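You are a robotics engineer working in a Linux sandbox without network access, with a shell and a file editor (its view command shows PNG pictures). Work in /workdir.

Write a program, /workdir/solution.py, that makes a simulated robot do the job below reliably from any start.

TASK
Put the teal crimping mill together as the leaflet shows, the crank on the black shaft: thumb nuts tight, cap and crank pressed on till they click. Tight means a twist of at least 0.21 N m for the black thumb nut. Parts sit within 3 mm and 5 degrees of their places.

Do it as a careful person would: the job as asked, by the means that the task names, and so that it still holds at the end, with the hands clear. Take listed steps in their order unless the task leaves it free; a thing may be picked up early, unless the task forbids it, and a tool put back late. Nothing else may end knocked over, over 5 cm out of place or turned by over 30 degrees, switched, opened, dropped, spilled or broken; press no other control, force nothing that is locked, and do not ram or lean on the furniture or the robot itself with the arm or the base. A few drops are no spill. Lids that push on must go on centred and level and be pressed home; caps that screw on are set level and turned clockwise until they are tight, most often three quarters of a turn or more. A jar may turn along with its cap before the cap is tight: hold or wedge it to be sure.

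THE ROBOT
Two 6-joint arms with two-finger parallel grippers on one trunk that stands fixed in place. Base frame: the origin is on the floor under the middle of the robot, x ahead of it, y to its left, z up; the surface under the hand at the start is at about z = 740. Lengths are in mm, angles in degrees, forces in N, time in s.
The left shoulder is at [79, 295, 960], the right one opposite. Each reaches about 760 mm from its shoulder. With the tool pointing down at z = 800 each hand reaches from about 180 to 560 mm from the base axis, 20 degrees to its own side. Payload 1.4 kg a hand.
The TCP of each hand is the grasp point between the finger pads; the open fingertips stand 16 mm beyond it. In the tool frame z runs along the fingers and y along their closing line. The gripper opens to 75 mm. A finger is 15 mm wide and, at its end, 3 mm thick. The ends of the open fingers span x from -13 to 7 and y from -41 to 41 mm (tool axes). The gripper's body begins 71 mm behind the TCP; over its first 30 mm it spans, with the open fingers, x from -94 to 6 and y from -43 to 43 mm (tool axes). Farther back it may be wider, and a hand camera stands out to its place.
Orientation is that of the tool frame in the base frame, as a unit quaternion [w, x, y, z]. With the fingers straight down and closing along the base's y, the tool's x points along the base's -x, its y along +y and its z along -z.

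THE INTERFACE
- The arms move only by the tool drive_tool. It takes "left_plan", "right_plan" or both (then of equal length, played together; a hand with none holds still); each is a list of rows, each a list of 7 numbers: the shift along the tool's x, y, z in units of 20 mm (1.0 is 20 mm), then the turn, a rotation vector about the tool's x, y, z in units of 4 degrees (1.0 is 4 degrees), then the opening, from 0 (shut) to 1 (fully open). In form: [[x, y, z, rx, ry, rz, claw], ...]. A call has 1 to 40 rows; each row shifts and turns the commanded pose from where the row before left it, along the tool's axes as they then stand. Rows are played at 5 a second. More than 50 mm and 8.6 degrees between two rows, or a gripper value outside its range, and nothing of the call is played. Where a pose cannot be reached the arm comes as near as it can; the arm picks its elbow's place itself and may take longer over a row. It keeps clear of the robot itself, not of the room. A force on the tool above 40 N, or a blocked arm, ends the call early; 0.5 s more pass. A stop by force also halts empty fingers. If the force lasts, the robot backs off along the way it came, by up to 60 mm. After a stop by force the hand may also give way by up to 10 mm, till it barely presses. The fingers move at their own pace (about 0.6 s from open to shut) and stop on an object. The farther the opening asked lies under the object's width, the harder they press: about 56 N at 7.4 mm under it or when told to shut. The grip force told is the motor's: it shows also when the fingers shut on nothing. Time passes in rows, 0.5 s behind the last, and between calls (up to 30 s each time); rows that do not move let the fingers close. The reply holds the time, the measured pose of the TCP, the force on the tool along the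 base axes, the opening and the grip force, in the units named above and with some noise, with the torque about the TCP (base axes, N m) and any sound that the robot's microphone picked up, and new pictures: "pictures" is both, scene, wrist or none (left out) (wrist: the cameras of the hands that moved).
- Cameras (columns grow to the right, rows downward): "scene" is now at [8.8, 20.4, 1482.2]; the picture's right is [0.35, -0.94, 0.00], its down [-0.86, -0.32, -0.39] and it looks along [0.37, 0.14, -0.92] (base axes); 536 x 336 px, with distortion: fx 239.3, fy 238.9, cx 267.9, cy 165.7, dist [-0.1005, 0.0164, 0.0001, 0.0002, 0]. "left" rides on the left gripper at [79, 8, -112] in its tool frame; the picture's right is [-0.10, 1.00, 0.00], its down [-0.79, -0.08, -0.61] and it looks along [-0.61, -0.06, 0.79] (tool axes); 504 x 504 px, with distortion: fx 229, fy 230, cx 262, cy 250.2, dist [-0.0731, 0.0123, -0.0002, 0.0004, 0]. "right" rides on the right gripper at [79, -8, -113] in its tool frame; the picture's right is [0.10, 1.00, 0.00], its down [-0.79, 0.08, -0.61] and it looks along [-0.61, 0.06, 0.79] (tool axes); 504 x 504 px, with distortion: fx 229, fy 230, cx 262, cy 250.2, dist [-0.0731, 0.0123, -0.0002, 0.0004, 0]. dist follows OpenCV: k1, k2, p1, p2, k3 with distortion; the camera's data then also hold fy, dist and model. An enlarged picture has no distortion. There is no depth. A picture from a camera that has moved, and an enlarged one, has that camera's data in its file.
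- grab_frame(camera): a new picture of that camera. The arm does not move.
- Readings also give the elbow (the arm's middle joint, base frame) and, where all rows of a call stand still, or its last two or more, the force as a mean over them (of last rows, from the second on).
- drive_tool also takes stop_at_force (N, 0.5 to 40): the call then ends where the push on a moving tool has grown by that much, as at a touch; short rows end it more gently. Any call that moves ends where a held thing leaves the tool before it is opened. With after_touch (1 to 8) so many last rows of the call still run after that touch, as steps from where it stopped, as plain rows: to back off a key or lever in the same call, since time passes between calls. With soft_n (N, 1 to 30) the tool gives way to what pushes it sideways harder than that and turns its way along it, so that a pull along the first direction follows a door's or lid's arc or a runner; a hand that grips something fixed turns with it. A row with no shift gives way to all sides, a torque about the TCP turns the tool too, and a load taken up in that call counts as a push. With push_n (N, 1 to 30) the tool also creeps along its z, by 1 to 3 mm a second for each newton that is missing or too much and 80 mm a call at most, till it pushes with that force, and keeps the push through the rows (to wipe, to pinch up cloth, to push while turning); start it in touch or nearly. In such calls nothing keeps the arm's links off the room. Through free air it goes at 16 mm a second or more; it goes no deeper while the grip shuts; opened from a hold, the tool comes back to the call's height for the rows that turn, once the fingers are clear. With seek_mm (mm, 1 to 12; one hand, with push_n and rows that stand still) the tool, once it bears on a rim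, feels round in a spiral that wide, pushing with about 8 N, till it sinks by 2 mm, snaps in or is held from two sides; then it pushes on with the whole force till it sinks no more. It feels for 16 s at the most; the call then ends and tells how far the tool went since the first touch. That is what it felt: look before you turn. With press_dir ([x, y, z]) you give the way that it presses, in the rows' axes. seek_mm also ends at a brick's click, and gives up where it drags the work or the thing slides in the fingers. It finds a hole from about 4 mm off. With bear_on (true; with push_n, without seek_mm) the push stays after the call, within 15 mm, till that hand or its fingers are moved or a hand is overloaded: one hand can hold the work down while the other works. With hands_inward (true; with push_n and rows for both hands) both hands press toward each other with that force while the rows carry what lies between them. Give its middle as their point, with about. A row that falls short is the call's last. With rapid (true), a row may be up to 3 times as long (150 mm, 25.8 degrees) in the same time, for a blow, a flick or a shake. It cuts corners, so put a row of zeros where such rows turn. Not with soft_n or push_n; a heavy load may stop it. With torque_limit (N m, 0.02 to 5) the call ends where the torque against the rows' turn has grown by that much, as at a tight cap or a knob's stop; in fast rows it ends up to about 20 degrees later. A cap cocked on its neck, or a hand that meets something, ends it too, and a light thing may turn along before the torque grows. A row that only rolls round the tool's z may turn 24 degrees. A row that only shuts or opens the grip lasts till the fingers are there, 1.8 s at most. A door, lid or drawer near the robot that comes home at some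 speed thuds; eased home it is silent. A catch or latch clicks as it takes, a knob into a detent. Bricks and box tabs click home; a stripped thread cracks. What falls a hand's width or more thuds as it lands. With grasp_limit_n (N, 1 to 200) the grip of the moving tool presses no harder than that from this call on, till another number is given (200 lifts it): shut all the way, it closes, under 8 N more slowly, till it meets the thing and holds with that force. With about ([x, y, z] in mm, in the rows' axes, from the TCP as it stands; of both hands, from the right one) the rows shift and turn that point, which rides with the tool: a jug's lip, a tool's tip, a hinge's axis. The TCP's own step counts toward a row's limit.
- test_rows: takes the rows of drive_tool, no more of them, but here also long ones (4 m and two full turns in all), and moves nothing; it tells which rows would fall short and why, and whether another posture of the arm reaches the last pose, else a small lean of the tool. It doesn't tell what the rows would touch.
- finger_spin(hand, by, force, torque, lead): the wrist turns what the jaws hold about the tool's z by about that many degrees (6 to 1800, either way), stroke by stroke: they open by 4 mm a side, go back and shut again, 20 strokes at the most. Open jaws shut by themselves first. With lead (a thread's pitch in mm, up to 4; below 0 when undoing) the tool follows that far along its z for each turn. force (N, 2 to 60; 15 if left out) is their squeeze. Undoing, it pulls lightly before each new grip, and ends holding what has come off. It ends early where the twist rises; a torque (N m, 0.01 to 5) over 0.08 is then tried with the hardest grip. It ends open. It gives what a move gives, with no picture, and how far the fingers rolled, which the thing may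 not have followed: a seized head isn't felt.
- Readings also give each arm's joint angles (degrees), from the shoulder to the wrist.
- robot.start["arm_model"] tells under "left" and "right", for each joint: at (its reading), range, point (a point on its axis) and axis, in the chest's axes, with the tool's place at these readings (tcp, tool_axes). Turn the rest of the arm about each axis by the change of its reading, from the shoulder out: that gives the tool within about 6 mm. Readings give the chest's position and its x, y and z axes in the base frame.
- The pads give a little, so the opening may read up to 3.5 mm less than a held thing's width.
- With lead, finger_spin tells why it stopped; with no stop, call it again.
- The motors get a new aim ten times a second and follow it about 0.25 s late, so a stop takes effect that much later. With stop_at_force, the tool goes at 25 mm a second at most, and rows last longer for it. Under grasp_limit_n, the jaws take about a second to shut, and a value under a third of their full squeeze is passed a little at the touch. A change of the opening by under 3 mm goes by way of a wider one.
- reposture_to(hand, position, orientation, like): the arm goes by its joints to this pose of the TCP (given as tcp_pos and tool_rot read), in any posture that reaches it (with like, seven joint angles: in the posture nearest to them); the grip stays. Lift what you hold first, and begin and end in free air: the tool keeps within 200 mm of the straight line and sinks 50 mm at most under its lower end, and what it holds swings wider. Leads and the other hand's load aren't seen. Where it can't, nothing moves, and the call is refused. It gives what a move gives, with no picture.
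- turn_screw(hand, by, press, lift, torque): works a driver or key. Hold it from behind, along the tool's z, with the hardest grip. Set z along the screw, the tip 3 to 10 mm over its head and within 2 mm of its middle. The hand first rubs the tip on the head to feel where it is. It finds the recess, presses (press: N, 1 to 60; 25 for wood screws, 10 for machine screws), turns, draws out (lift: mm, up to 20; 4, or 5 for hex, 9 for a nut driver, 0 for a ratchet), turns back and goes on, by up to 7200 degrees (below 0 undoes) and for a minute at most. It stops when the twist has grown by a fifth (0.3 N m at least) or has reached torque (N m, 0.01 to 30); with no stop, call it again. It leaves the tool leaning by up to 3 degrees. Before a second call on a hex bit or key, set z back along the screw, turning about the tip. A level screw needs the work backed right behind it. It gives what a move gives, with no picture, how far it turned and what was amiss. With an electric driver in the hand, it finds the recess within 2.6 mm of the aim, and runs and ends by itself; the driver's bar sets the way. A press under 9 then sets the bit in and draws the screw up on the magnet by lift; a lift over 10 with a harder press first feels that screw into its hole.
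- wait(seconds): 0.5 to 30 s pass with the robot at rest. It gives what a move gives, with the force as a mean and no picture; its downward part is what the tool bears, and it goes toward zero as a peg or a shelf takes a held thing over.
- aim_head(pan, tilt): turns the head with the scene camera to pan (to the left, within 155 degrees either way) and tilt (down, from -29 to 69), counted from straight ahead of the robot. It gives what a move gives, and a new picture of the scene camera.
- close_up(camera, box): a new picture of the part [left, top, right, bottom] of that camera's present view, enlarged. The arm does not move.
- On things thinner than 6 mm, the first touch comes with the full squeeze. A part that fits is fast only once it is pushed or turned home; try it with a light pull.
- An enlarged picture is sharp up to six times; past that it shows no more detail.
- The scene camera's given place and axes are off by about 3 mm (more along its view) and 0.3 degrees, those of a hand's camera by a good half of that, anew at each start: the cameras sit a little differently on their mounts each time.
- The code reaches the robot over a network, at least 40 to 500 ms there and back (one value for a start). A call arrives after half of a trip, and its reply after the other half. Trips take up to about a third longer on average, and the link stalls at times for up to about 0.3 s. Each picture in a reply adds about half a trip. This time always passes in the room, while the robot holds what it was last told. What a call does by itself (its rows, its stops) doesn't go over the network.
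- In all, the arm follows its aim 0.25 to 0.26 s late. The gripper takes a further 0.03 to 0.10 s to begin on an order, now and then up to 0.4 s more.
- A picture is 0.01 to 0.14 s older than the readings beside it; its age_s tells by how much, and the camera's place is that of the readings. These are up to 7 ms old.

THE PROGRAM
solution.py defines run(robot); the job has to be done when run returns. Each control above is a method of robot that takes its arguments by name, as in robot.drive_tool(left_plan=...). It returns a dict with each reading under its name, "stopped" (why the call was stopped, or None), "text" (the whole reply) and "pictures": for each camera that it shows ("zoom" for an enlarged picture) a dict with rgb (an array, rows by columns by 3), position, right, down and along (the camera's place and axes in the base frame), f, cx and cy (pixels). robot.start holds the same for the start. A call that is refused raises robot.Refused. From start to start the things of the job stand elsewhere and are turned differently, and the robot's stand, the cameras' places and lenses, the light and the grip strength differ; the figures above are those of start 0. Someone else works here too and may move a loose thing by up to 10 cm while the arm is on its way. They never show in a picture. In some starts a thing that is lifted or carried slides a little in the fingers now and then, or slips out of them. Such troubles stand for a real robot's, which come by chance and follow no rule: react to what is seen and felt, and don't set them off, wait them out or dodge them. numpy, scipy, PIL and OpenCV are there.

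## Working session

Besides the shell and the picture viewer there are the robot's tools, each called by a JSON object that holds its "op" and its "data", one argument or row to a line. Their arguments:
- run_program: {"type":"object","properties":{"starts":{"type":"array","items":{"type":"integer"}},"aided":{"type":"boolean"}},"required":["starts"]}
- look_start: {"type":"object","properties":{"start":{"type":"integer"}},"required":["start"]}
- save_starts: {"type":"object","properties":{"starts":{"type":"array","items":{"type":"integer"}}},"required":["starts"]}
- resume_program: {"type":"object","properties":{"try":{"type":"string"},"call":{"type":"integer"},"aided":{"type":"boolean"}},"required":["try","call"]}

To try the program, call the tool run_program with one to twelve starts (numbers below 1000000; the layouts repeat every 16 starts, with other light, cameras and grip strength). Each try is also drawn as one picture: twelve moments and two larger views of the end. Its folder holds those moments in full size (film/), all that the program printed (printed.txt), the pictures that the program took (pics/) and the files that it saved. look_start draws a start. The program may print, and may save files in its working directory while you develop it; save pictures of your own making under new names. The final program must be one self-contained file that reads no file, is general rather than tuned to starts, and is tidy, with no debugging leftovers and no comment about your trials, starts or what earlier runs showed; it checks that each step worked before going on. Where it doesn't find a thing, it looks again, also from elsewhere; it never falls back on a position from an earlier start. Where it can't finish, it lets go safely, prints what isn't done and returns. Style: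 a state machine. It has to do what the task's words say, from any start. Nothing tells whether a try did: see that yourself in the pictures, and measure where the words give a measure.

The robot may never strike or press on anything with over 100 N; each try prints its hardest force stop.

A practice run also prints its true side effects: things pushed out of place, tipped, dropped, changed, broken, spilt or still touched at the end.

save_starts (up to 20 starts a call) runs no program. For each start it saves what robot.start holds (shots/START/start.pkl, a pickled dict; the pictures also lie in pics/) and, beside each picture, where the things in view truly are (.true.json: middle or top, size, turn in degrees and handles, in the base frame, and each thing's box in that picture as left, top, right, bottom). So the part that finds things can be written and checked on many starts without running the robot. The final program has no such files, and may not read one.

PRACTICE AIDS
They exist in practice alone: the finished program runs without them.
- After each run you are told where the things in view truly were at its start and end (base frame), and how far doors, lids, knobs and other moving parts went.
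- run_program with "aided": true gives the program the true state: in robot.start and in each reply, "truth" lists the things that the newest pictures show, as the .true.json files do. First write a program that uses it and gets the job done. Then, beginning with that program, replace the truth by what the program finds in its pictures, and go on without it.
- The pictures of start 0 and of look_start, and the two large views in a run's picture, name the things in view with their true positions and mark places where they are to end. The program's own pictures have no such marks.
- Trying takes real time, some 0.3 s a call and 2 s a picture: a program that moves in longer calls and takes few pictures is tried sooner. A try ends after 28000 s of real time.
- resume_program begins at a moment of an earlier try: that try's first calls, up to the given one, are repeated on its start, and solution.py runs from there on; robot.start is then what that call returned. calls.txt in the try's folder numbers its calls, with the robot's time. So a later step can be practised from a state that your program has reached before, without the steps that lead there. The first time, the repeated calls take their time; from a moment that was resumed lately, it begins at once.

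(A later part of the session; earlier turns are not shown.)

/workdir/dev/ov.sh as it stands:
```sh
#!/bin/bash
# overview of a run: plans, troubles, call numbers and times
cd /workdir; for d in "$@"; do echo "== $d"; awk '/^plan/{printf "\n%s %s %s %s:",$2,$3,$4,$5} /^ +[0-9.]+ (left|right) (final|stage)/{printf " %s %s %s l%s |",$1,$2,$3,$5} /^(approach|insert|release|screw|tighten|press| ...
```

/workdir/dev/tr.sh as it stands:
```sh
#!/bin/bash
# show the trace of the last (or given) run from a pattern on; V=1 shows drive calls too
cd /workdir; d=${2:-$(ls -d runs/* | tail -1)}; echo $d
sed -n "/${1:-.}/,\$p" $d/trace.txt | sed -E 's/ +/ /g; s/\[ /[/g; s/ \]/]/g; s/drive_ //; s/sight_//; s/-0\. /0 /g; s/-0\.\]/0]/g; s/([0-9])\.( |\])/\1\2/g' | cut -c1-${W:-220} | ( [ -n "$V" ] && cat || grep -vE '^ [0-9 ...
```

{"op": "run_program", "data": {
  "starts": [32,35,36,39,40,41,42,43],
  "aided": true
}}

```text
start 32: the program ran to its end; ended at 1337 s after 738 calls; force stops 0; side effects: none; picture: runs/031_start32/film.png
truly, at the start (base frame, mm): brass bush middle [267.0, 141.0, 749.0], turned -162.0 degrees; silver shafted roller middle [496.0, 193.0, 754.0], turned -16.0 degrees; nylon gear middle [205.0, -10.0, 748.0], turned -87.0 degrees; brass bush middle [459.0, 68.0, 749.0], turned -110.0 degrees; black shafted roller middle [397.0, 342.0, 808.0], turned -91.0 degrees; nylon gear middle [499.0, 6.0, 748.0], turned -119.0 degrees; bridge bar middle [323.0, -151.0, 762.0], turned -118.0 degrees; black thumb nut middle [324.0, 348.0, 748.0], turned -80.0 degrees; black thumb nut middle [297.0, 82.0, 748.0], turned -90.0 degrees; red shaft cap middle [326.0, 158.0, 746.0], turned -87.0 degrees; red crank middle [255.0, -190.0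, 756.0], turned 128.0 degrees; parts board middle [299.0, -139.0, 752.0], turned -118.0 degrees; roller block middle [397.0, 307.0, 753.0], turned -91.0 degrees; pink crepe daisy middle [363.0, 460.0, 781.0], turned -90.0 degrees; white crepe daisy middle [438.0, 460.0, 781.0], turned -90.0 degrees; large petal middle [254.0, -410.0, 767.0], turned 0.0 degrees
truly, at the end (base frame, mm): silver shafted roller middle [378.0, 55.0, 804.0], turned 109.0 degrees; nylon gear middle [378.0, 25.0, 843.0], turned -132.0 degrees; black shafted roller middle [378.0, 25.0, 808.0], turned -162.0 degrees; nylon gear middle [378.0, 55.0, 843.0], turned -67.0 degrees; bridge bar middle [378.0, 40.0, 831.0], turned -90.0 degrees; black thumb nut middle [378.0, -24.0, 843.0], turned 151.0 degrees; black thumb nut middle [378.0, 104.0, 843.0], turned 164.0 degrees; red shaft cap middle [378.0, 55.0, 858.0], turned 173.0 degrees; red crank middle [378.0, 3.0, 877.0], turned -88.0 degrees; large petal middle [254.0, -550.0, 767.0], turned 0.0 degrees; large petal middle [254.0, -480.0, 767.0], turned 0.0 degrees; name plate middle [248.0, 515.0, 769.0], turned -90.0 degrees; large petal middle [254.0, -620.0, 767.0], turned 0.0 degrees; petal drying bar middle [223.0, -515.0, 750.0], turned -90.0 degrees; large petal middle [254.0, -410.0, 767.0], turned 0.0 degrees; slotted block middle [248.0, 515.0, 749.0], turned -90.0 degrees
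Trouble: the fingers missed the thumb nut.
Trouble: the thumb nut is not seen on its seat.
Trouble: the gear is not where it was.
The mill is put together.

start 35: the program ran to its end; ended at 477 s after 270 calls; force stops 0; side effects: none; picture: runs/031_start35/film.png
truly, at the start (base frame, mm): brass bush middle [403.0, 181.0, 749.0], turned -147.0 degrees; silver shafted roller middle [531.0, -86.0, 754.0], turned 0.0 degrees; nylon gear middle [578.0, -200.0, 748.0], turned -48.0 degrees; brass bush middle [427.0, 271.0, 749.0], turned -178.0 degrees; black shafted roller middle [493.0, 187.0, 808.0], turned -53.0 degrees; nylon gear middle [340.0, -198.0, 748.0], turned 30.0 degrees; bridge bar middle [496.0, -297.0, 762.0], turned -79.0 degrees; black thumb nut middle [589.0, 19.0, 748.0], turned -47.0 degrees; black thumb nut middle [318.0, -76.0, 748.0], turned -108.0 degrees; red shaft cap middle [274.0, -55.0, 746.0], turned 35.0 degrees; red crank middle [290.0, -362.0, 749.0], turned -173.0 degrees; parts board middle [469.0, -303.0, 752.0], turned -79.0 degrees; large petal middle [304.0, -510.0, 767.0], turned 0.0 degrees; large petal middle [434.0, -510.0, 767.0], turned 0.0 degrees; roller block middle [514.0, 159.0, 753.0], turned -53.0 degrees; large petal middle [304.0, -580.0, 767.0], turned 0.0 degrees
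truly, at the end (base frame, mm): brass bush middle [428.0, -75.0, 757.0], turned -167.0 degrees; silver shafted roller middle [428.0, -44.0, 804.0], turned 65.0 degrees; nylon gear middle [578.0, -200.0, 748.0], turned -48.0 degrees; black shafted roller middle [428.0, -75.0, 808.0], turned -82.0 degrees; nylon gear middle [340.0, -198.0, 748.0], turned 30.0 degrees; bridge bar middle [445.0, -176.0, 748.0], turned -2.0 degrees; black thumb nut middle [589.0, 19.0, 748.0], turned -47.0 degrees; black thumb nut middle [318.0, -76.0, 748.0], turned -108.0 degrees; red crank middle [290.0, -362.0, 749.0], turned -173.0 degrees; large petal middle [304.0, -510.0, 767.0], turned 0.0 degrees; large petal middle [304.0, -580.0, 767.0], turned 0.0 degrees; large petal middle [304.0, -650.0, 767.0], turned 0.0 degrees; dry foam block middle [303.0, 635.0, 766.0], turned -88.0 degrees; petal drying bar middle [273.0, -615.0, 750.0], turned -90.0 degrees; name plate middle [298.0, 415.0, 769.0], turned -90.0 degrees; slotted block middle [298.0, 415.0, 749.0], turned -90.0 degrees
Trouble: the right hand was stopped: stopped in row 23 (right hand): the held thing left the tool; the commanded pose is now the measured one.
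Trouble: no hand can take the bridge bar from where it lies.
Trouble: no hand can take the bridge bar from where it lies.
Trouble: no hand can take the bridge bar from where it lies.
Trouble: no hand can take the bridge bar from where it lies.
Trouble: no hand can take the bridge bar from where it lies.
Trouble: no hand can take the bridge bar from where it lies.
Trouble: no hand can take the bridge bar from where it lies.
Trouble: no hand can take the bridge bar from where it lies.
Trouble: no hand can take the bridge bar from where it lies.
Trouble: no hand can take the bridge bar from where it lies.
Not done: bridge bar, thumb nut (left), thumb nut (right), gear (left), gear (right), shaft cap (left), crank (right)

start 36: the program ran to its end; ended at 1315 s after 735 calls; force stops 0; side effects: none; picture: runs/031_start36/film.png
truly, at the start (base frame, mm): brass bush middle [263.0, 20.0, 749.0], turned -176.0 degrees; silver shafted roller middle [355.0, -73.0, 754.0], turned 3.0 degrees; nylon gear middle [457.0, -165.0, 748.0], turned -80.0 degrees; brass bush middle [308.0, -23.0, 749.0], turned -25.0 degrees; black shafted roller middle [535.0, 270.0, 808.0], turned -96.0 degrees; nylon gear middle [300.0, -134.0, 748.0], turned 145.0 degrees; bridge bar middle [488.0, -277.0, 762.0], turned -87.0 degrees; black thumb nut middle [392.0, 199.0, 748.0], turned 70.0 degrees; black thumb nut middle [513.0, -59.0, 748.0], turned -1.0 degrees; red shaft cap middle [349.0, 34.0, 746.0], turned -51.0 degrees; red crank middle [258.0, -244.0, 749.0], turned -46.0 degrees; parts board middle [461.0, -278.0, 752.0], turned -87.0 degrees; large petal middle [304.0, -460.0, 767.0], turned 0.0 degrees; large petal middle [434.0, -460.0, 767.0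], turned 0.0 degrees; roller block middle [531.0, 236.0, 753.0], turned -96.0 degrees; pink crepe daisy middle [413.0, 410.0, 781.0], turned -90.0 degrees
truly, at the end (base frame, mm): silver shafted roller middle [428.0, 5.0, 804.0], turned 133.0 degrees; nylon gear middle [427.0, -24.0, 843.0], turned -61.0 degrees; black shafted roller middle [428.0, -24.0, 808.0], turned -169.0 degrees; nylon gear middle [427.0, 6.0, 843.0], turned 143.0 degrees; bridge bar middle [428.0, -9.0, 831.0], turned 90.0 degrees; black thumb nut middle [428.0, 54.0, 843.0], turned 39.0 degrees; black thumb nut middle [428.0, -74.0, 843.0], turned 41.0 degrees; red shaft cap middle [428.0, 5.0, 858.0], turned 83.0 degrees; red crank middle [427.0, -46.0, 877.0], turned -91.0 degrees; large petal middle [304.0, -530.0, 767.0], turned 0.0 degrees; large petal middle [304.0, -600.0, 767.0], turned 0.0 degrees; large petal middle [304.0, -460.0, 767.0], turned 0.0 degrees; name plate middle [298.0, 465.0, 769.0], turned -90.0 degrees; petal drying bar middle [273.0, -565.0, 750.0], turned -90.0 degrees; slotted block middle [298.0, 465.0, 749.0], turned -90.0 degrees; large petal middle [304.0, -670.0, 767.0], turned 0.0 degrees
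Trouble: the thumb nut is not where it was.
Trouble: something holds up the right hand.
The mill is put together.

start 39: the program ran to its end; ended at 1404 s after 719 calls; force stops 0; side effects: none; picture: runs/031_start39/film.png
truly, at the start (base frame, mm): brass bush middle [460.0, 100.0, 749.0], turned 116.0 degrees; silver shafted roller middle [267.0, 37.0, 754.0], turned -170.0 degrees; nylon gear middle [509.0, -62.0, 748.0], turned -54.0 degrees; brass bush middle [249.0, 198.0, 749.0], turned -69.0 degrees; black shafted roller middle [410.0, 241.0, 808.0], turned -68.0 degrees; nylon gear middle [306.0, -205.0, 748.0], turned -17.0 degrees; bridge bar middle [477.0, -234.0, 762.0], turned -81.0 degrees; black thumb nut middle [206.0, -7.0, 748.0], turned 47.0 degrees; black thumb nut middle [447.0, -51.0, 748.0], turned -40.0 degrees; red shaft cap middle [332.0, -121.0, 746.0], turned -114.0 degrees; red crank middle [249.0, -85.0, 749.0], turned 48.0 degrees; roller block middle [423.0, 208.0, 753.0], turned -68.0 degrees; parts board middle [451.0, -238.0, 752.0], turned -81.0 degrees; pink crepe daisy middle [363.0, 410.0, 781.0], turned -90.0 degrees; large petal middle [254.0, -460.0, 767.0], turned 0.0 degrees; white crepe daisy middle [438.0, 410.0, 781.0], turned -90.0 degrees
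truly, at the end (base frame, mm): silver shafted roller middle [378.0, 5.0, 804.0], turned 130.0 degrees; nylon gear middle [378.0, -25.0, 843.0], turned -117.0 degrees; black shafted roller middle [378.0, -26.0, 808.0], turned -15.0 degrees; nylon gear middle [378.0, 6.0, 843.0], turned -14.0 degrees; bridge bar middle [378.0, -10.0, 831.0], turned 90.0 degrees; black thumb nut middle [378.0, -74.0, 843.0], turned -155.0 degrees; black thumb nut middle [378.0, 54.0, 843.0], turned 63.0 degrees; red shaft cap middle [378.0, 5.0, 858.0], turned 57.0 degrees; red crank middle [377.0, -47.0, 877.0], turned -91.0 degrees; large petal middle [254.0, -530.0, 767.0], turned 0.0 degrees; large petal middle [254.0, -600.0, 767.0], turned 0.0 degrees; large petal middle [254.0, -460.0, 767.0], turned 0.0 degrees; name plate middle [248.0, 465.0, 769.0], turned -90.0 degrees; petal drying bar middle [223.0, -565.0, 750.0], turned -90.0 degrees; slotted block middle [248.0, 465.0, 749.0], turned -90.0 degrees; large petal middle [254.0, -670.0, 767.0], turned 0.0 degrees
Trouble: the thumb nut is not where it was.
Trouble: the fingers missed the thumb nut.
The mill is put together.

start 40: the program ran to its end; ended at 1520 s after 712 calls; force stops 0; side effects: none; picture: runs/031_start40/film.png
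truly, at the start (base frame, mm): brass bush middle [360.0, 224.0, 749.0], turned 68.0 degrees; silver shafted roller middle [289.0, 77.0, 754.0], turned -98.0 degrees; nylon gear middle [338.0, -145.0, 748.0], turned -33.0 degrees; brass bush middle [527.0, 40.0, 749.0], turned -86.0 degrees; black shafted roller middle [458.0, 245.0, 808.0], turned -90.0 degrees; nylon gear middle [381.0, 111.0, 748.0], turned 4.0 degrees; bridge bar middle [514.0, -217.0, 762.0], turned -87.0 degrees; black thumb nut middle [543.0, 200.0, 748.0], turned -122.0 degrees; black thumb nut middle [488.0, 314.0, 748.0], turned 121.0 degrees; red shaft cap middle [249.0, 152.0, 746.0], turned 170.0 degrees; red crank middle [306.0, -41.0, 749.0], turned -26.0 degrees; name plate middle [298.0, 465.0, 769.0], turned -90.0 degrees; slotted block middle [298.0, 465.0, 749.0], turned -90.0 degrees; pink crepe daisy middle [413.0, 410.0, 781.0], turned -90.0 degrees; dry foam block middle [303.0, 685.0, 766.0], turned -88.0 degrees; white crepe daisy middle [488.0, 490.0, 781.0], turned -90.0 degrees
truly, at the end (base frame, mm): silver shafted roller middle [428.0, 5.0, 804.0], turned 57.0 degrees; nylon gear middle [428.0, 5.0, 843.0], turned -72.0 degrees; black shafted roller middle [428.0, -26.0, 808.0], turned -12.0 degrees; nylon gear middle [428.0, -25.0, 843.0], turned -84.0 degrees; bridge bar middle [428.0, -10.0, 831.0], turned 90.0 degrees; black thumb nut middle [428.0, -74.0, 843.0], turned -155.0 degrees; black thumb nut middle [428.0, 54.0, 843.0], turned 12.0 degrees; red shaft cap middle [428.0, 5.0, 858.0], turned -147.0 degrees; red crank middle [428.0, -47.0, 877.0], turned -90.0 degrees; large petal middle [304.0, -530.0, 767.0], turned 0.0 degrees; large petal middle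 [304.0, -600.0, 767.0], turned 0.0 degrees; large petal middle [304.0, -460.0, 767.0], turned 0.0 degrees; name plate middle [298.0, 465.0, 769.0], turned -90.0 degrees; petal drying bar middle [273.0, -565.0, 750.0], turned -90.0 degrees; slotted block middle [298.0, 465.0, 749.0], turned -90.0 degrees; large petal middle [304.0, -670.0, 767.0], turned 0.0 degrees
The mill is put together.

start 41: the program ran to its end; ended at 1637 s after 727 calls; force stops 0; side effects: none; picture: runs/031_start41/film.png
truly, at the start (base frame, mm): brass bush middle [387.0, 283.0, 749.0], turned -75.0 degrees; silver shafted roller middle [479.0, 9.0, 754.0], turned -158.0 degrees; nylon gear middle [231.0, -308.0, 748.0], turned -12.0 degrees; brass bush middle [231.0, 231.0, 749.0], turned 62.0 degrees; black shafted roller middle [381.0, 178.0, 808.0], turned -96.0 degrees; nylon gear middle [247.0, -153.0, 748.0], turned 47.0 degrees; bridge bar middle [443.0, -308.0, 762.0], turned -87.0 degrees; black thumb nut middle [538.0, 129.0, 748.0], turned -159.0 degrees; black thumb nut middle [228.0, 131.0, 748.0], turned 85.0 degrees; red shaft cap middle [484.0, -155.0, 746.0], turned -122.0 degrees; red crank middle [459.0, -73.0, 749.0], turned 10.0 degrees; roller block middle [377.0, 144.0, 753.0], turned -96.0 degrees; parts board middle [416.0, -309.0, 752.0], turned -87.0 degrees; pink crepe daisy middle [363.0, 360.0, 781.0], turned -90.0 degrees; white crepe daisy middle [438.0, 360.0, 781.0], turned -90.0 degrees; name plate middle [248.0, 415.0, 769.0], turned -90.0 degrees
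truly, at the end (base frame, mm): brass bush middle [378.0, -45.0, 757.0], turned 130.0 degrees; silver shafted roller middle [378.0, -45.0, 804.0], turned 121.0 degrees; nylon gear middle [378.0, -75.0, 843.0], turned 106.0 degrees; brass bush middle [378.0, -75.0, 757.0], turned 27.0 degrees; black shafted roller middle [378.0, -75.0, 808.0], turned -99.0 degrees; nylon gear middle [378.0, -44.0, 843.0], turned 150.0 degrees; bridge bar middle [378.0, -60.0, 831.0], turned 90.0 degrees; black thumb nut middle [378.0, -124.0, 843.0], turned 120.0 degrees; black thumb nut middle [378.0, 4.0, 843.0], turned 167.0 degrees; red shaft cap middle [378.0, -45.0, 858.0], turned -29.0 degrees; red crank middle [377.0, -96.0, 877.0], turned -91.0 degrees; large petal middle [254.0, -510.0, 767.0], turned 0.0 degrees; large petal middle [254.0, -580.0, 767.0], turned 0.0 degrees; large petal middle [254.0, -650.0, 767.0], turned 0.0 degrees; dry foam block middle [253.0, 635.0, 766.0], turned -88.0 degrees; name plate middle [248.0, 415.0, 769.0], turned -90.0 degrees
Trouble: the brass bush is not where it was.
The mill is put together.

start 42: the program ran to its end; ended at 1336 s after 666 calls; force stops 0; side effects: none; picture: runs/031_start42/film.png
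truly, at the start (base frame, mm): brass bush middle [590.0, 104.0, 749.0], turned -170.0 degrees; silver shafted roller middle [379.0, 258.0, 754.0], turned 12.0 degrees; nylon gear middle [448.0, -191.0, 748.0], turned 101.0 degrees; brass bush middle [331.0, 3.0, 749.0], turned -96.0 degrees; black shafted roller middle [519.0, 291.0, 808.0], turned -90.0 degrees; nylon gear middle [410.0, -301.0, 748.0], turned -26.0 degrees; bridge bar middle [565.0, -243.0, 762.0], turned -92.0 degrees; black thumb nut middle [355.0, 47.0, 748.0], turned 19.0 degrees; black thumb nut middle [586.0, -107.0, 748.0], turned -180.0 degrees; red shaft cap middle [283.0, 85.0, 746.0], turned 14.0 degrees; red crank middle [382.0, -60.0, 749.0], turned -105.0 degrees; roller block middle [519.0, 256.0, 753.0], turned -90.0 degrees; parts board middle [538.0, -242.0, 752.0], turned -92.0 degrees; pink crepe daisy middle [463.0, 410.0, 781.0], turned -90.0 degrees; large petal middle [354.0, -460.0, 767.0], turned 0.0 degrees; name plate middle [348.0, 465.0, 769.0], turned -90.0 degrees
truly, at the end (base frame, mm): silver shafted roller middle [478.0, 5.0, 804.0], turned 47.0 degrees; nylon gear middle [478.0, -26.0, 843.0], turned 126.0 degrees; brass bush middle [478.0, 5.0, 757.0], turned 121.0 degrees; black shafted roller middle [478.0, -26.0, 808.0], turned -53.0 degrees; nylon gear middle [478.0, 5.0, 843.0], turned -31.0 degrees; bridge bar middle [478.0, -11.0, 831.0], turned 90.0 degrees; black thumb nut middle [478.0, 54.0, 843.0], turned 10.0 degrees; black thumb nut middle [478.0, -74.0, 843.0], turned 131.0 degrees; red shaft cap middle [478.0, 5.0, 858.0], turned 87.0 degrees; red crank middle [478.0, -47.0, 877.0], turned -90.0 degrees; large petal middle [354.0,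 -530.0, 767.0], turned 0.0 degrees; large petal middle [354.0, -600.0, 767.0], turned 0.0 degrees; large petal middle [354.0, -460.0, 767.0], turned 0.0 degrees; name plate middle [348.0, 465.0, 769.0], turned -90.0 degrees; petal drying bar middle [323.0, -565.0, 750.0], turned -90.0 degrees; slotted block middle [348.0, 465.0, 749.0], turned -90.0 degrees
Trouble: the silver shafted roller is not where it was.
The mill is put together.

start 43: the program ran to its end; ended at 1351 s after 736 calls; force stops 0; side effects: none; picture: runs/031_start43/film.png
truly, at the start (base frame, mm): brass bush middle [586.0, 352.0, 749.0], turned -72.0 degrees; silver shafted roller middle [362.0, -49.0, 754.0], turned -1.0 degrees; nylon gear middle [307.0, 136.0, 748.0], turned 79.0 degrees; brass bush middle [318.0, 85.0, 749.0], turned 36.0 degrees; black shafted roller middle [406.0, 277.0, 808.0], turned -60.0 degrees; nylon gear middle [274.0, -107.0, 748.0], turned 160.0 degrees; bridge bar middle [431.0, -222.0, 762.0], turned -87.0 degrees; black thumb nut middle [551.0, 293.0, 748.0], turned 1.0 degrees; black thumb nut middle [307.0, -55.0, 748.0], turned -164.0 degrees; red shaft cap middle [554.0, 33.0, 746.0], turned 19.0 degrees; red crank middle [532.0, -36.0, 749.0], turned -128.0 degrees; name plate middle [298.0, 515.0, 769.0], turned -90.0 degrees; slotted block middle [298.0, 515.0, 749.0], turned -90.0 degrees; pink crepe daisy middle [413.0, 460.0, 781.0], turned -90.0 degrees; stem block middle [448.0, 500.0, 757.0], turned -90.0 degrees; white crepe daisy middle [488.0, 460.0, 781.0], turned -90.0 degrees
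truly, at the end (base frame, mm): silver shafted roller middle [427.0, 55.0, 804.0], turned 53.0 degrees; nylon gear middle [428.0, 55.0, 843.0], turned 50.0 degrees; black shafted roller middle [428.0, 26.0, 808.0], turned -140.0 degrees; nylon gear middle [428.0, 26.0, 843.0], turned -13.0 degrees; bridge bar middle [428.0, 41.0, 831.0], turned 90.0 degrees; black thumb nut middle [428.0, -24.0, 843.0], turned 110.0 degrees; black thumb nut middle [428.0, 104.0, 843.0], turned -30.0 degrees; red shaft cap middle [427.0, 55.0, 858.0], turned 106.0 degrees; red crank middle [429.0, 4.0, 877.0], turned -89.0 degrees; name plate middle [298.0, 515.0, 769.0], turned -90.0 degrees; large petal middle [304.0, -550.0, 767.0], turned 0.0 degrees; large petal middle [304.0, -480.0, 767.0], turned 0.0 degrees; large petal middle [304.0, -620.0, 767.0], turned 0.0 degrees; slotted block middle [298.0, 515.0, 749.0], turned -90.0 degrees; petal drying bar middle [273.0, -515.0, 750.0], turned -90.0 degrees; large petal middle [304.0, -410.0, 767.0], turned 0.0 degrees
Trouble: the right hand was stopped: stopped in row 1 (right hand): the held thing left the tool; the commanded pose is now the measured one.
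Trouble: the fingers missed the thumb nut.
The mill is put together.
```

```bash
cd /workdir; dev/ov.sh 031_start32 031_start35 031_start36 031_start39 | cut -c1-420
```

```text
== 031_start32
 sur1
[8] t=5 brass bush: 0.7 left final l0 | app15 ins31 rel42 h-0.2 sur47
[55] t=93 brass bush: 1.2 left final l12 | app57 ins70 rel81 h-0.5 sur86
[94] t=146 silver shafted: 1.7 left final l48 | app96 ins112 rel123 h-0.2 sur128
[138] t=213 black shafted: 0.0 left final l12 | app140 ins154 rel163 h-2.3 sur168
[176] t=265 bridge bar: 3.2 right final l32 | app183 ins197 rel212 h0.1 sur217
[225] t=335 thumb nut: 0.2 left final l0 | app227 ins238 rel249 scr252 h7.5 <the fingers missed the thumb nut> rec263 rev266 <the thumb nut is not seen on its seat> rec271 sur272
[281] t=433 thumb nut: 0.2 left final l0 | app283 ins294 rel301 scr304 h7.2 tig366 h-0.3 sur388
[396] t=713 thumb nut: 0.2 left final l0 | app398 ins413 rel422 scr425 h8.5 tig488 h1.0 sur517
[526] t=1010 gear (left): 0.0 left final l12 | app528 ins543 rel556 h0.8 sur561
[570] t=1072 gear (right): 0.8 left final l0 | app572 <the gear is not where it was> rec575 sur576
[585] t=1093 gear (right): 0.8 left final l0 |
[586] t=1093 gear (right): 1.2 left final l0 |
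[587] t=1093 gear (right): 1.2 right final l12 | app589 ins600 rel613 h0.1 sur618
[626] t=1154 shaft cap: 0.6 left final l12 | app628 ins639 rel646 h0.2 sur657
[666] t=1209 crank (right): 5.6 left final l60 | app668 ins686 rel697 h-0.5 pre705 h-0.3 h-1.1 swi721 h-1.5 h-1.4
== 031_start35
 sur1
[8] t=6 brass bush: 0.7 left final l0 | app15 ins26 rel37 h-0.2 sur42
[51] t=116 brass bush: 1.3 left final l38 | app53 ins66 rel77 h-0.3 sur82
[90] t=184 silver shafted: 1.7 right final l68 | app97 ins108 rel118 h-0.2 sur123
[131] t=263 black shafted: 0.1 left final l22 | app133 ins152 rel172 h-1.6 sur177
[186] t=356 bridge bar: 3.3 right final l32 | app188 <the right hand was stopped: stopped in row 23 (right hand): > rec197 sur199
[207] t=395 bridge bar: <no hand can take the bridge bar from where it lies> rec207 sur207
[214] t=406 bridge bar: <no hand can take the bridge bar from where it lies> rec214 sur214
[221] t=414 bridge bar: <no hand can take the bridge bar from where it lies> rec221 sur221
[228] t=423 bridge bar: <no hand can take the bridge bar from where it lies> rec228 sur228
[235] t=432 bridge bar: <no hand can take the bridge bar from where it lies> rec235 sur235
[242] t=440 bridge bar: <no hand can take the bridge bar from where it lies> rec242 sur242
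[249] t=448 bridge bar: <no hand can take the bridge bar from where it lies> rec249 sur249
[256] t=456 bridge bar: <no hand can take the bridge bar from where it lies> rec256 sur256
[263] t=465 bridge bar: <no hand can take the bridge bar from where it lies> rec263 sur263
[270] t=473 bridge bar: <no hand can take the bridge bar from where it lies>
== 031_start36
 sur1
[8] t=5 brass bush: 0.7 left final l0 | app15 ins26 rel37 h-0.0 sur42
[51] t=94 brass bush: 1.3 left final l38 | app53 ins65 rel76 h-0.1 sur81
[89] t=154 silver shafted: 2.0 right final l48 | app96 ins110 rel143 h-0.5 sur148
[158] t=247 black shafted: 0.0 left final l12 | app160 ins178 rel192 h-2.3 sur197
[206] t=310 bridge bar: 3.2 right final l32 | app208 ins223 rel236 h0.5 sur241
[249] t=373 thumb nut: 0.2 left final l0 | app251 <the thumb nut is not where it was> rec254 sur255
[264] t=394 thumb nut: 0.2 left final l0 | app266 ins279 rel286 scr289 h7.6 tig351 h0.6 sur373
[381] t=680 thumb nut: 0.2 right final l0 | app383 ins395 rel405 scr408 h7.6 tig469 h0.3 sur490
[498] t=957 gear (left): 0.0 left final l12 | app500 ins514 rel526 h1.0 sur531
[540] t=1019 gear (right): 0.0 right final l12 | app542 ins555 rel567 h0.3 sur572
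[581] t=1077 shaft cap: 0.6 left final l12 | app583 ins597 rel604 h0.9 sur615
[624] t=1140 crank (right): 10.1 right stage l90 | app626 <something holds up the right hand> rec632 sur634
[643] t=1165 crank (right): 10.7 right stage l90 | app645 put653 sur660
[669] t=1204 crank (right): 3.5 left final l60 | app671 ins688 rel697 h1.5 pre705 h0.4 h-0.6 swi720 h-0.5 h-0.3
== 031_start39
 sur1
[8] t=6 brass bush: 0.7 left final l0 | app15 ins30 rel41 h-0.7 sur46
[55] t=111 brass bush: 1.3 left final l38 | app57 ins70 rel81 h-0.2 sur86
[94] t=170 silver shafted: 1.7 left final l48 | app96 ins113 rel140 h-1.1 sur145
[155] t=258 black shafted: 0.0 left final l12 | app157 ins171 rel192 h-2.2 sur197
[205] t=330 bridge bar: 3.2 right final l32 | app212 ins223 rel238 h0.4 sur243
[251] t=410 thumb nut: 0.5 right final l0 | app253 <the thumb nut is not where it was> rec255 sur256
[265] t=432 thumb nut: 0.2 right final l0 | app267 ins280 rel291 scr294 h6.0 tig355 h0.6 sur377
[386] t=736 thumb nut: 0.7 left final l12 | app388 ins399 rel408 scr411 h8.6 tig473 <the fingers missed the thumb nut> rec476 rev479 h0.8 h0.7 scr485 h0.1 tig499 h0.2 sur519
[528] t=1084 gear (left): 0.0 right final l12 | app530 ins544 rel554 h0.5 sur559
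[568] t=1142 gear (right): 0.0 right final l12 | app570 ins582 rel596 h0.0 sur601
[610] t=1209 shaft cap: 0.6 left final l12 | app612 ins627 rel635 h0.5 sur646
[656] t=1285 crank (right): 3.5 right final l60 | app658 ins671 rel682 h0.4 pre690 h-0.2 h-1.3 swi704 h0.1 h0.5
```

```bash
cd /workdir; dev/ov.sh 031_start40 031_start41 031_start42 031_start43 | cut -c1-420
```

```text
== 031_start40
 sur1
[8] t=6 brass bush: 0.7 left final l0 | app15 ins30 rel41 h-0.4 sur46
[55] t=121 brass bush: 1.3 right final l38 | app62 ins76 rel87 h-0.1 sur92
[100] t=199 silver shafted: 7.3 right stage l90 | app102 put110 sur116
[124] t=246 silver shafted: 1.7 right final l68 | app126 ins139 rel161 h-0.2 sur166
[175] t=335 black shafted: 0.0 left final l12 | app177 ins196 rel207 h-2.3 sur212
[221] t=409 bridge bar: 3.2 right final l32 | app223 ins234 rel251 h0.3 sur256
[264] t=491 thumb nut: 0.5 left final l22 | app266 ins277 rel290 scr293 h7.3 tig355 h0.6 sur379
[388] t=809 thumb nut: 1.2 left final l32 | app390 ins402 rel413 scr416 h7.5 tig483 h0.6 sur510
[519] t=1156 gear (left): 0.0 right final l12 | app521 ins534 rel546 h0.5 sur551
[560] t=1230 gear (right): 0.2 left final l12 | app562 ins576 rel589 h0.8 sur594
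[603] t=1306 shaft cap: 0.6 left final l12 | app605 ins618 rel627 h0.1 sur638
[647] t=1382 crank (right): 3.6 right final l60 | app649 ins661 rel672 h0.9 pre680 h0.9 h-0.9 swi696 h0.5 h0.8
== 031_start41
 sur1
[8] t=6 brass bush: 0.7 left final l0 | app15 ins26 rel37 h-0.4 sur42
[52] t=124 brass bush: 1.3 right final l38 | app61 <the brass bush is not where it was> rec64 sur65
[74] t=168 brass bush: 1.5 left final l12 | app76 ins90 rel101 h0.1 sur106
[114] t=240 silver shafted: 1.9 left final l60 | app116 ins135 rel155 h-0.7 sur160
[170] t=342 black shafted: 0.1 left final l22 | app172 ins189 rel211 h-1.7 sur216
[224] t=438 bridge bar: 3.2 right final l32 | app226 ins240 rel255 h0.3 sur260
[269] t=528 thumb nut: 0.2 left final l0 | app271 ins282 rel300 scr303 h7.7 tig364 h0.6 sur386
[395] t=870 thumb nut: 1.7 left final l25 | app397 ins414 rel423 scr426 h7.5 tig491 h0.4 sur513
[522] t=1229 gear (left): 0.0 left final l12 | app524 ins542 rel553 h1.2 sur558
[567] t=1315 gear (right): 0.0 right final l12 | app569 ins583 rel597 h0.4 sur602
[611] t=1397 shaft cap: 0.6 right final l12 | app613 ins628 rel635 h0.2 sur646
[656] t=1480 crank (right): 3.3 left final l60 | app658 ins674 rel685 h-0.1 pre693 h0.3 h-0.9 swi709 h-1.5 h-1.4
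== 031_start42
 sur1
[8] t=6 brass bush: 0.7 left final l0 | app15 ins31 rel42 h-0.3 sur47
[56] t=109 brass bush: 1.3 left final l38 | app58 ins69 rel80 h0.1 sur85
[93] t=168 silver shafted: 1.6 left final l60 | app95 <the silver shafted roller is not where it was> rec97 sur99
[108] t=195 silver shafted: 3.7 left final l70 | app110 ins126 rel137 h-0.2 sur142
[151] t=273 black shafted: 0.1 left final l22 | app153 ins168 rel180 h-1.5 sur185
[194] t=339 bridge bar: 4.2 right final l22 | app201 ins219 rel234 h0.4 sur239
[247] t=431 thumb nut: 0.2 left final l0 | app249 ins261 rel272 scr275 h8.0 tig337 h-0.3 sur365
[374] t=740 thumb nut: 0.5 right final l22 | app376 ins387 rel395 scr398 h8.2 tig461 h0.5 sur483
[491] t=1036 gear (left): 0.1 right final l22 | app493 ins504 rel515 h0.7 sur520
[528] t=1095 gear (right): 0.1 right final l22 | app530 ins541 rel555 h0.9 sur560
[569] t=1164 shaft cap: 0.7 left final l22 | app571 ins585 rel595 h0.0 sur606
[615] t=1237 crank (right): 3.6 right final l60 | app617 ins629 rel643 h-1.5 swi651 h0.3 h0.1
== 031_start43
 sur1
[8] t=5 brass bush: 0.7 left final l0 | app15 ins26 rel37 h-0.6 sur42
[51] t=98 brass bush: 1.3 left final l38 | app53 ins68 rel80 h-0.1 sur85
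[93] t=156 silver shafted: 1.8 right final l60 | app100 <the right hand was stopped: stopped in row 1 (right hand): t> rec108 sur110
[118] t=193 silver shafted: 3.2 right final l60 | app120 ins136 rel149 h-0.9 sur154
[163] t=262 black shafted: 0.0 left final l12 | app165 ins180 rel189 h-1.7 sur194
[203] t=315 bridge bar: 3.4 right final l32 | app205 ins218 rel232 h0.3 sur237
[246] t=381 thumb nut: 0.2 left final l0 | app248 ins260 rel269 scr272 h7.8 tig334 h1.2 sur355
[363] t=665 thumb nut: 0.2 left final l0 | app365 ins381 rel388 scr391 h7.8 tig453 <the fingers missed the thumb nut> rec456 rev459 h0.4 h0.5 scr464 h-0.4 tig476 h-0.4 sur503
[512] t=1003 gear (left): 0.0 left final l12 | app514 ins530 rel542 h0.2 sur547
[556] t=1061 gear (right): 0.0 left final l12 | app558 ins576 rel588 h0.4 sur593
[602] t=1134 shaft cap: 0.7 left final l22 | app604 ins618 rel626 h0.5 sur638
[647] t=1197 crank (right): 9.5 right stage l90 | app649 put657 sur664
[673] t=1241 crank (right): 3.6 left final l60 | app675 ins689 rel698 h-0.7 pre706 h0.1 h-0.8 swi721 h-1.1 h-1.3
```

```bash
cd /workdir; V=1 W=230 dev/tr.sh "^approach \[188" runs/031_start35 | head -44; ls runs/031_start35/ov | tail -5; ls runs/031_start35/pics | tail -12
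```

```text
runs/031_start35
approach [188] t=356 bridge bar
 189 r n20 F [0.1 0 0.5] w 48.0
 190_1 part sup 0.69 n132 d [-1.8 0.5 0.6 -0.5 0.2 0.1]
 likeness [0.71]
 191 r n3 F [0.3 1 0.5] w 48.0
 192 r n4 F [0.8 0.8 0.4] w 48.0
 = off target [66.6 -238.4 -69 -0.1 -0.2 -168.4]
 truth [496.0, -297.0, 762.0] tilt 0 yaw -79.0 z [758.0, 766.0] believed [493.7 -300.7 762.1]
grasp [192] t=373 bridge bar
 193 r n1 {'grasp_limit_n': 200} F [-0.1 0.1 0.1] w 31.2
 194 r n6 F [0 1.2 -1.8] w 31.2
 residual [1.9 0.4 3.5 0.1 -0.4 -0.1] sag [-0.2 -0.6 0.1 -0.3 0 -0.1]
 195_1 grip sup 0.66 n125 d [0.9 -3.8 0.5 0 0 -0.2]
 195_2 grip sup 0.66 n125 d [0.8 -3.8 0.5 0 0.3 -0.3]
 = off target [64.4 -241.9 -42.6 -0.7 -0.4 -168.5] grip [-3.6 0.1 0.7 0.1 0.2 0.3]
 truth [494.0, -298.0, 788.0] tilt 0 yaw -78.0 z [783.0, 792.0] believed [491.6 -304.2 788.5]
carry [195] t=376 bridge bar
 196 r n34 F [1.2 0.4 0.8] w 0.0 stopped in row 23 (right hand): the held thing left the tool; the commanded pose is now the measured one
 197 r n8 F [-1.2 -1.4 1.2] w 0.0
 !! the right hand was stopped: stopped in row 23 (right hand): the held thing left the tool; the commanded pose is now the measured one
recover [197] t=386 bridge bar
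 198 wait r n0 {'seconds': 0.5} F [-0.8 -0.1 0.3] w 0.0
 199 r n1 F [0.7 -0.3 0.7] w 9.9
survey [199] t=388 bridge bar
 200 r n23 F [0.2 -1 0.5] w 9.9
 residual [2.8 -1.6 -1.3 0.6 -0.7 0.2] sag [-0.3 0.5 -0.3 -0.1 -1 -0.4]
 201 aim_he r n0 {'pan': 0, 'tilt': 60} F [0.8 -1 0.8] w 9.9
 found bridge bar 0.69 [435.1 -175.5 762] 1.0
 found bridge bar 0.11 [671.1 -90.5 762] 1.0
 found bridge bar 0.1 [468.1 618.5 762] 1.0
plan [207] t=395 bridge bar
 !! no hand can take the bridge bar from where it lies
recover [207] t=395 bridge bar
survey [207] t=395 bridge bar
 208 aim_he r n0 {'pan': 0, 'tilt': 60} F [0.2 -0.1 0.2] w 9.9
plan [214] t=406 bridge bar
 !! no hand can take the bridge bar from where it lies
recover [214] t=406 bridge bar
survey [214] t=406 bridge bar
 215 aim_he r n0 {'pan': 0, 'tilt': 60} F [0.7 -0.9 0.1] w 9.9
plan [221] t=414 bridge bar
 !! no hand can take the bridge bar from where it lies
recover [221] t=414 bridge bar
177_1_sight_mill.jpg
177_2_sight_mounted.jpg
190_1_sight_part.jpg
195_1_sight_grip.jpg
195_2_sight_grip.jpg
293_zoom.json
293_zoom.png
294_zoom.json
294_zoom.png
295_zoom.json
295_zoom.png
296_zoom.json
296_zoom.png
297_zoom.json
297_zoom.png
298_zoom.json
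298_zoom.png
```

```bash
cd /workdir; V=1 W=200 dev/tr.sh "^insert \[238" runs/031_start32 | head -84
```

```text
runs/031_start32
insert [238] t=365 thumb nut (left)
 239 l n3 F [-0.6 0.8 -0.9] w 26.4
 241_1 mill sup 0.59 n471 d [-0.2 -0.2 -0.2 -0.1 0 0]
 241_2 grip sup 0.46 n186 d [-0.2 0 0.2 0 0 0]
 241_3 grip sup 0.46 n186 d [-0.2 0 0.2 0 0.1 0]
 242 l n2 F [-0.7 0.5 -1] w 26.4
 243 l n6 F [-0.2 0 2.9] w 26.4
 sink [0.4 -0.6 11.4 -0.1 0 0]
 245_1 mill sup 0.58 n465 d [-0.3 -1.5 -0.3 0 -0.1 -0.1]
 245_2 grip sup 0.47 n186 d [-0.1 0 0.2 0 0 0]
 245_3 grip sup 0.47 n186 d [-0.1 0 0.2 -0.1 0.1 0]
 miss [0.5 1.3 12 0 0.1 0]
 246 l n4 F [0.7 0.1 4.9] w 26.4
 push [-0.5 -0.9 7 -0.2 0.1 0]
 247 l n2 F [1.2 -0.6 0.9] w 26.3
 sink [0.1 0.1 7.9 -0.2 0.1 0]
 249_1 mill sup 0.59 n466 d [0.3 0.8 0.5 0 0 0.1]
 249_2 grip sup 0.46 n186 d [0.1 0 -0.1 0 0 0]
 249_3 grip sup 0.46 n186 d [0 -0.1 0 -0.2 0.3 0]
 miss [-0.1 -0.1 7.5 -0.1 0.1 0]
 = off target [-0.1 -0.1 7.5 -0.1 0.1 0] grip [-0.8 0 -0.2 -0.1 -0.4 0]
 truth [378.0, 104.0, 850.0] tilt 0 yaw 41.0 z [842.0, 858.0] believed [381.6 105.1 850.5]
release [249] t=376 thumb nut (left)
 250 l n2 F [0.3 -0.3 0.8] w 26.3
 251 l n1 F [0.1 0 -0.3] w 34.5
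 252 l n7 F [-3.1 0.5 -0.9] w 34.5
 = off target [0 0 7.3 0 0 0]
 truth [378.0, 104.0, 850.0] tilt 0 yaw 41.0 z [842.0, 858.0] believed [381.7 105.2 850.3]
screw [252] t=382 thumb nut (left)
 253 l n12 F [0.1 -0.2 0.2] w 38.0
 255_1 mill sup 0.60 n445 d [-0.2 0.1 -0.9 0.1 0.1 0]
 255_2 mounted sup 0.58 n240 d [-0.1 0 0.2 0 0.2 0]
 height 7.5 0
 256 l n3 F [2.2 -1.1 0.2] w 38.0
 257_1 mill sup 0.61 n433 d [1.2 1.4 -0.1 0 0 0.2]
 258 l n5 F [-0.8 -0.2 -0.2] w 38.0
 259 l n1 {'grasp_limit_n': 20} F [0.5 -0.7 0.5] w 26.3
 260 l n22 {'torque_limit': 0.12} F [0.5 -1.9 2] w 26.3
 261 l n1 F [-0.3 -0.5 0.9] w 38.2 heard: thud
 262 l n22 F [-0.1 1.1 0] w 38.2
 263 l n1 {'grasp_limit_n': 20} F [-0.3 0.2 -0.3] w 0.3
 !! the fingers missed the thumb nut
recover [263] t=408 thumb nut (left)
 264 wait r n0 {'seconds': 0.5} F [1.1 0.3 0.1] w 38.2
 265 l n1 F [-1.1 0 0.3] w 10.1
 266 l n7 F [-1.1 1.6 -0.1] w 10.1
 residual [0.1 -1 3 0 -0.1 -0.4] sag [0.1 0 -0.3 0.1 0.3 -0.2]
 = off target [0 0 6.9 0 0 0]
 truth [383.0, 162.0, 748.0] tilt 0 yaw -116.0 z [740.0, 756.0] believed [381.7 105.2 849.9]
revisit [266] t=412 thumb nut (left)
 267 l n25 F [-0.9 1.6 -0.1] w 39.9
 268 l n1 F [2.5 -1 -0.6] w 39.9
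 269 l n1 F [-1.4 1 0] w 39.9
 271_1 mill sup 0.58 n367 d [1.7 1.1 -0.4 0 0.1 0.1]
 271_2 mounted sup 0.16 n238 d [0.3 0.8 -6.1 -0.3 0 0]
 !! the thumb nut is not seen on its seat
recover [271] t=420 thumb nut (left)
 272 wait r n0 {'seconds': 0.5} F [-0.3 -1.2 0.2] w 38.2
survey [272] t=424 thumb nut (left)
 273 l n29 F [0.9 1.1 -0.4] w 39.9
 274 l n1 F [-0.9 2.5 1.3] w 39.9
 275 aim_he r n0 {'pan': 0, 'tilt': 60} F [0.2 0.6 1] w 38.2
 found thumb nut 0.61 [386.1 162.6 748] 1.0
 found thumb nut 0.11 [687.5 -137.3 754.1] 0.0
 found thumb nut 0.09 [624.3 20.3 748] 1.0
 found thumb nut 0.05 [619.4 58.1 754.1] 0.0
 found thumb nut 0.03 [684.4 -326.3 754.1] 0.0
 found thumb nut 0.02 [200.5 -333.7 748] 1.0
plan [281] t=433 thumb nut (left)
 0.2 left final lean 0 w 28 from [386.1 162.6 740] to [381.7 105.2 835] 0
approach [283] t=433 thumb nut (left)
 284 l n23 F [-0.4 1.1 1.6] w 44.0
 residual [0.9 -0.7 -2.9 0.2 0.7 -0.2] sag [0.2 0.6 -0.6 0.4 0.3 0]
 285_1 best_fit sup 0.51 n120 d [1 1.9 0.3 0 0 0]
 285_2 best_fit sup 0.21 n148 d [-0.5 0.3 -0.6 0 0 -0.1]
 285_3 best_fit sup 0.12 n130 d [0.2 0.6 -1.3 0 0 -0.2]
 285_4 best_fit sup 0.15 n130 d [0.6 -0.2 -0.5 -0.1 0 -0.8]
 285_5 best_fit sup 0.13 n131 d [-0.3 0.7 0.9 0 0.1 3.6]
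 285_6 part sup 0.50 n119 d [-2.6 -0.6 -0.7 0 0.1 -0.2]
 285_7 part sup 0.50 n120 d [-2.6 -0.6 -0.8 0 0.1 -0.2]
 285_8 part sup 0.22 n148 d [-2.7 -0.7 -0.3 0 0 -0.1]
 285_9 part sup 0.16 n131 d [-0.6 0.4 0.3 -0.2 0.2 -2.1]
 likeness [0.56, 0.56, 0.27, 0.24]
```

```bash
cd /workdir; V=1 W=170 dev/tr.sh "^screw \[411" runs/031_start39 | awk 'NR<16 || (NR>58 && NR<135)'
```

```text
runs/031_start39
screw [411] t=782 thumb nut (right)
 412 l n34 F [0.2 -0.9 1] w 38.3
 residual [-1.7 2.2 -1.5 0.4 0.5 0] sag [0.2 -0.4 0.7 -0.1 0.1 0.1]
 413 l n1 F [2.9 -3.4 0.8] w 38.3
 residual [2.5 -3.8 4.5 -0.9 -0.6 -0.1] sag [0.2 -0.4 0.2 -0.2 0.1 0.1]
 414 l n1 F [-1.6 3 -0.8] w 38.3
 residual [-1.4 0.8 -5.2 0.4 0.4 -0.1] sag [0.3 -0.3 0.8 -0.5 0 0.1]
 416_1 mill sup 0.59 n581 d [1.3 1.2 0 0.3 -0.4 0.1]
 416_2 mounted sup 0.53 n240 d [0 0.2 1.3 -0.2 0.7 0]
 height 8.6 -160
 417 l n3 F [0.9 -1.6 0.9] w 38.3
 418_1 mill sup 0.60 n549 d [0.5 0.2 -0.4 0 0 0]
 419 l n4 F [0.1 -0.5 -0.5] w 38.3
 420 l n1 {'grasp_limit_n': 20} F [-0.4 0.3 0.2] w 26.6
 463 l n22 F [-0.1 -0.9 0.1] w 38.8
 464 l n1 {'grasp_limit_n': 20} F [1.9 -2.5 1.7] w 26.9
 465 l n22 {'torque_limit': 0.12} F [-1.8 2 -0.3] w 26.9
 466 l n1 F [-2.1 1.8 0.1] w 38.6
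 467 l n22 F [-1.5 1.7 -0.6] w 38.6
 468 l n1 {'grasp_limit_n': 20} F [-0.4 0.6 -0.2] w 26.3
 469 l n22 {'torque_limit': 0.12} F [2 -2.2 -0.6] w 26.3
 470 l n1 F [0.7 -0.7 -0.7] w 38.4
 471 l n22 F [-3.2 3.8 -0.6] w 38.4
 472 l n1 {'grasp_limit_n': 20} F [-1.1 0.8 -0.7] w 27.0
 473 l n23 {'torque_limit': 0.12} F [-0.8 2.7 -0.1] w 27.2 stopped in row 15 (left hand): the torque grew by the amount asked; the commanded pose is now the measured one
 = off target [0 0 1.4 0 0 0]
 truth [378.0, -74.0, 843.0] tilt 0 yaw -127.0 z [835.0, 851.0] believed [378.1 -76.7 844.4]
tighten [473] t=1002 thumb nut (right)
 474 l n1 F [-0.1 1.2 0.2] w 38.3
 475 l n2 F [1.2 -1.4 -1] w 38.3
 residual [2.7 -1.1 7.9 0.2 0 -0.1] sag [0 -1.1 0.9 -0.6 0.1 -0.3]
 476 l n1 {'grasp_limit_n': 200} F [1.5 -1.1 1.4] w 34.0
 !! the fingers missed the thumb nut
recover [476] t=1005 thumb nut (right)
 477 wait r n0 {'seconds': 0.5} F [0.4 0.8 -0.2] w 37.9
 478 l n1 F [-2.5 3.3 -0.4] w 44.0
 479 l n7 F [-0.4 0.6 -1] w 44.0
 residual [2.5 0.8 -5.8 0.8 -0.2 -3.3] sag [-0.1 0 0.4 -0.3 -0.1 -3.7]
 = off target [0 0 1.4 0 0 0]
 truth [378.0, -74.0, 843.0] tilt 0 yaw -127.0 z [835.0, 851.0] believed [378.1 -76.7 844.4]
revisit [479] t=1010 thumb nut (right)
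 480 l n16 F [-0.1 -0.9 0.2] w 40.3
 481 l n1 F [-1.8 1.5 -1] w 40.3
 483_1 mill sup 0.61 n548 d [0.4 -0.3 -0.3 0 -0.3 -0.1]
 483_2 mounted sup 0.54 n242 d [-0.1 0.1 -0.6 -0.2 0.2 0]
 height 0.8 -160
 = off target [0 0 0.8 0 0 0]
 truth [378.0, -74.0, 843.0] tilt 0 yaw -127.0 z [835.0, 851.0] believed [378.1 -76.7 843.8]
inspect [483] t=1015 thumb nut (right)
 485_1 mill sup 0.61 n549 d [0 0 0 0 0 0]
 485_2 mounted sup 0.56 n242 d [-0.1 0.1 -0.1 -0.2 0.3 0]
 height 0.7 -160
 = off target [0 0 0.7 0 0 0]
 truth [378.0, -74.0, 843.0] tilt 0 yaw -127.0 z [835.0, 851.0] believed [378.1 -76.7 843.7]
screw [485] t=1015 thumb nut (right)
 486 l n33 F [1.4 0.4 0.6] w 40.3
 residual [43.5 8.6 4.4 -1.2 -2.3 -0.6] sag [6.4 5.5 -4.2 -2.3 0.3 2.3]
 487 l n6 F [0.7 1.4 1.4] w 40.3
 residual [-3.4 3.2 6.3 0.2 0.1 0.2] sag [5.8 5.7 -5.2 -1.6 0.2 1.8]
 488 l n1 F [0.2 0 -0.4] w 40.3
 residual [-0.9 2.2 3.4 0.2 0 0.2] sag [5.6 5.8 -5.7 -1.3 0.2 1.7]
 489 r n40 F [-1.3 -1 0.5] w 37.9
 490 r n3 F [0.9 -0.1 0] w 37.9
 residual [-4.2 4.9 -0.2 0.4 0.2 0.3] sag [0.1 -0.7 1.5 -0.7 -0.6 0.1]
 491 r n1 F [3 2.4 -0.1] w 37.9
 493_1 mill sup 0.62 n433 d [-2 0.8 -0.7 0.2 0 0.2]
 493_2 mounted sup 0.53 n242 d [0.4 -0.1 -0.6 0 0 0]
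 height 0.1 -160
 494 r n3 F [0.5 -0.7 2.1] w 37.9
 495 r n1 F [3.1 2.7 -0.4] w 37.9
 496_1 mill sup 0.65 n320 d [-0.3 -0.1 0.1 0 0.1 0]
 497 r n4 F [1.2 0 0.4] w 37.9
 498 r n1 {'grasp_limit_n': 20} F [1.4 -0.7 1.1] w 26.5
 499 r n22 {'torque_limit': 0.12} F [-0.3 0 -3.7] w 26.4 stopped in row 3 (right hand): the torque grew by the amount asked; the commanded pose is now the measured one
 = off target [0 0 0.1 0 0 0]
 truth [378.0, -74.0, 843.0] tilt 0 yaw -135.0 z [835.0, 851.0] believed [378.1 -76.7 843.1]
tighten [499] t=1051 thumb nut (right)
 500 r n1 F [-1.1 -0.4 -0.2] w 38.3
 501 r n2 F [0.1 -0.2 -0.4] w 38.3
 residual [5 -1.9 0.2 -0.2 -0.5 -0.7] sag [0 -0.5 0.6 -0.9 0.1 0.8]
 502 r n1 {'grasp_limit_n': 200} F [-0.1 -0.5 -0.1] w 25.6
 503 r n2 F [0.2 1.1 -0.1] w 25.6
 twist 2 0.07 0.04 [0.8 2.6 -0.4 0.6 -0.4 1.5] 25.6
 504 r n2 F [1.7 1.1 -0.4] w 25.6
 twist 3 0.14 0.04 [0.9 2.8 -0.4 0.6 -0.3 1.7] 25.6
 505 r n2 F [3.6 1.8 -0.2] w 25.6
 twist 4 0.19 0.04 [1 2.8 -0.4 0.8 -0.5 1.4] 25.6
 506 r n2 F [3.2 1 -0.1] w 25.6
 twist 5 0.18 0.04 [1 2.7 -0.4 0.8 -0.5 1.7] 25.6
 507 r n2 F [2.6 2.2 0] w 25.6
```

```bash
cd /workdir; python - <<'E'
import cv2,glob,json
fs=sorted(glob.glob('runs/031_start35/pics/*_zoom.png'))[-6:]
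import numpy as np
ims=[cv2.imread(f) for f in fs]
print([i.shape for i in ims])
cv2.imwrite('/tmp/m.png',np.vstack([np.hstack([ims[0],ims[2],ims[4]]),np.hstack([ims[1],ims[3],ims[5]])]))
t=sorted(glob.glob('runs/031_start35/pics/*.true.json'));print(len(t))
E
```

```text
[(332, 536, 3), (332, 536, 3), (332, 536, 3), (332, 536, 3), (332, 536, 3), (332, 536, 3)]
0
```

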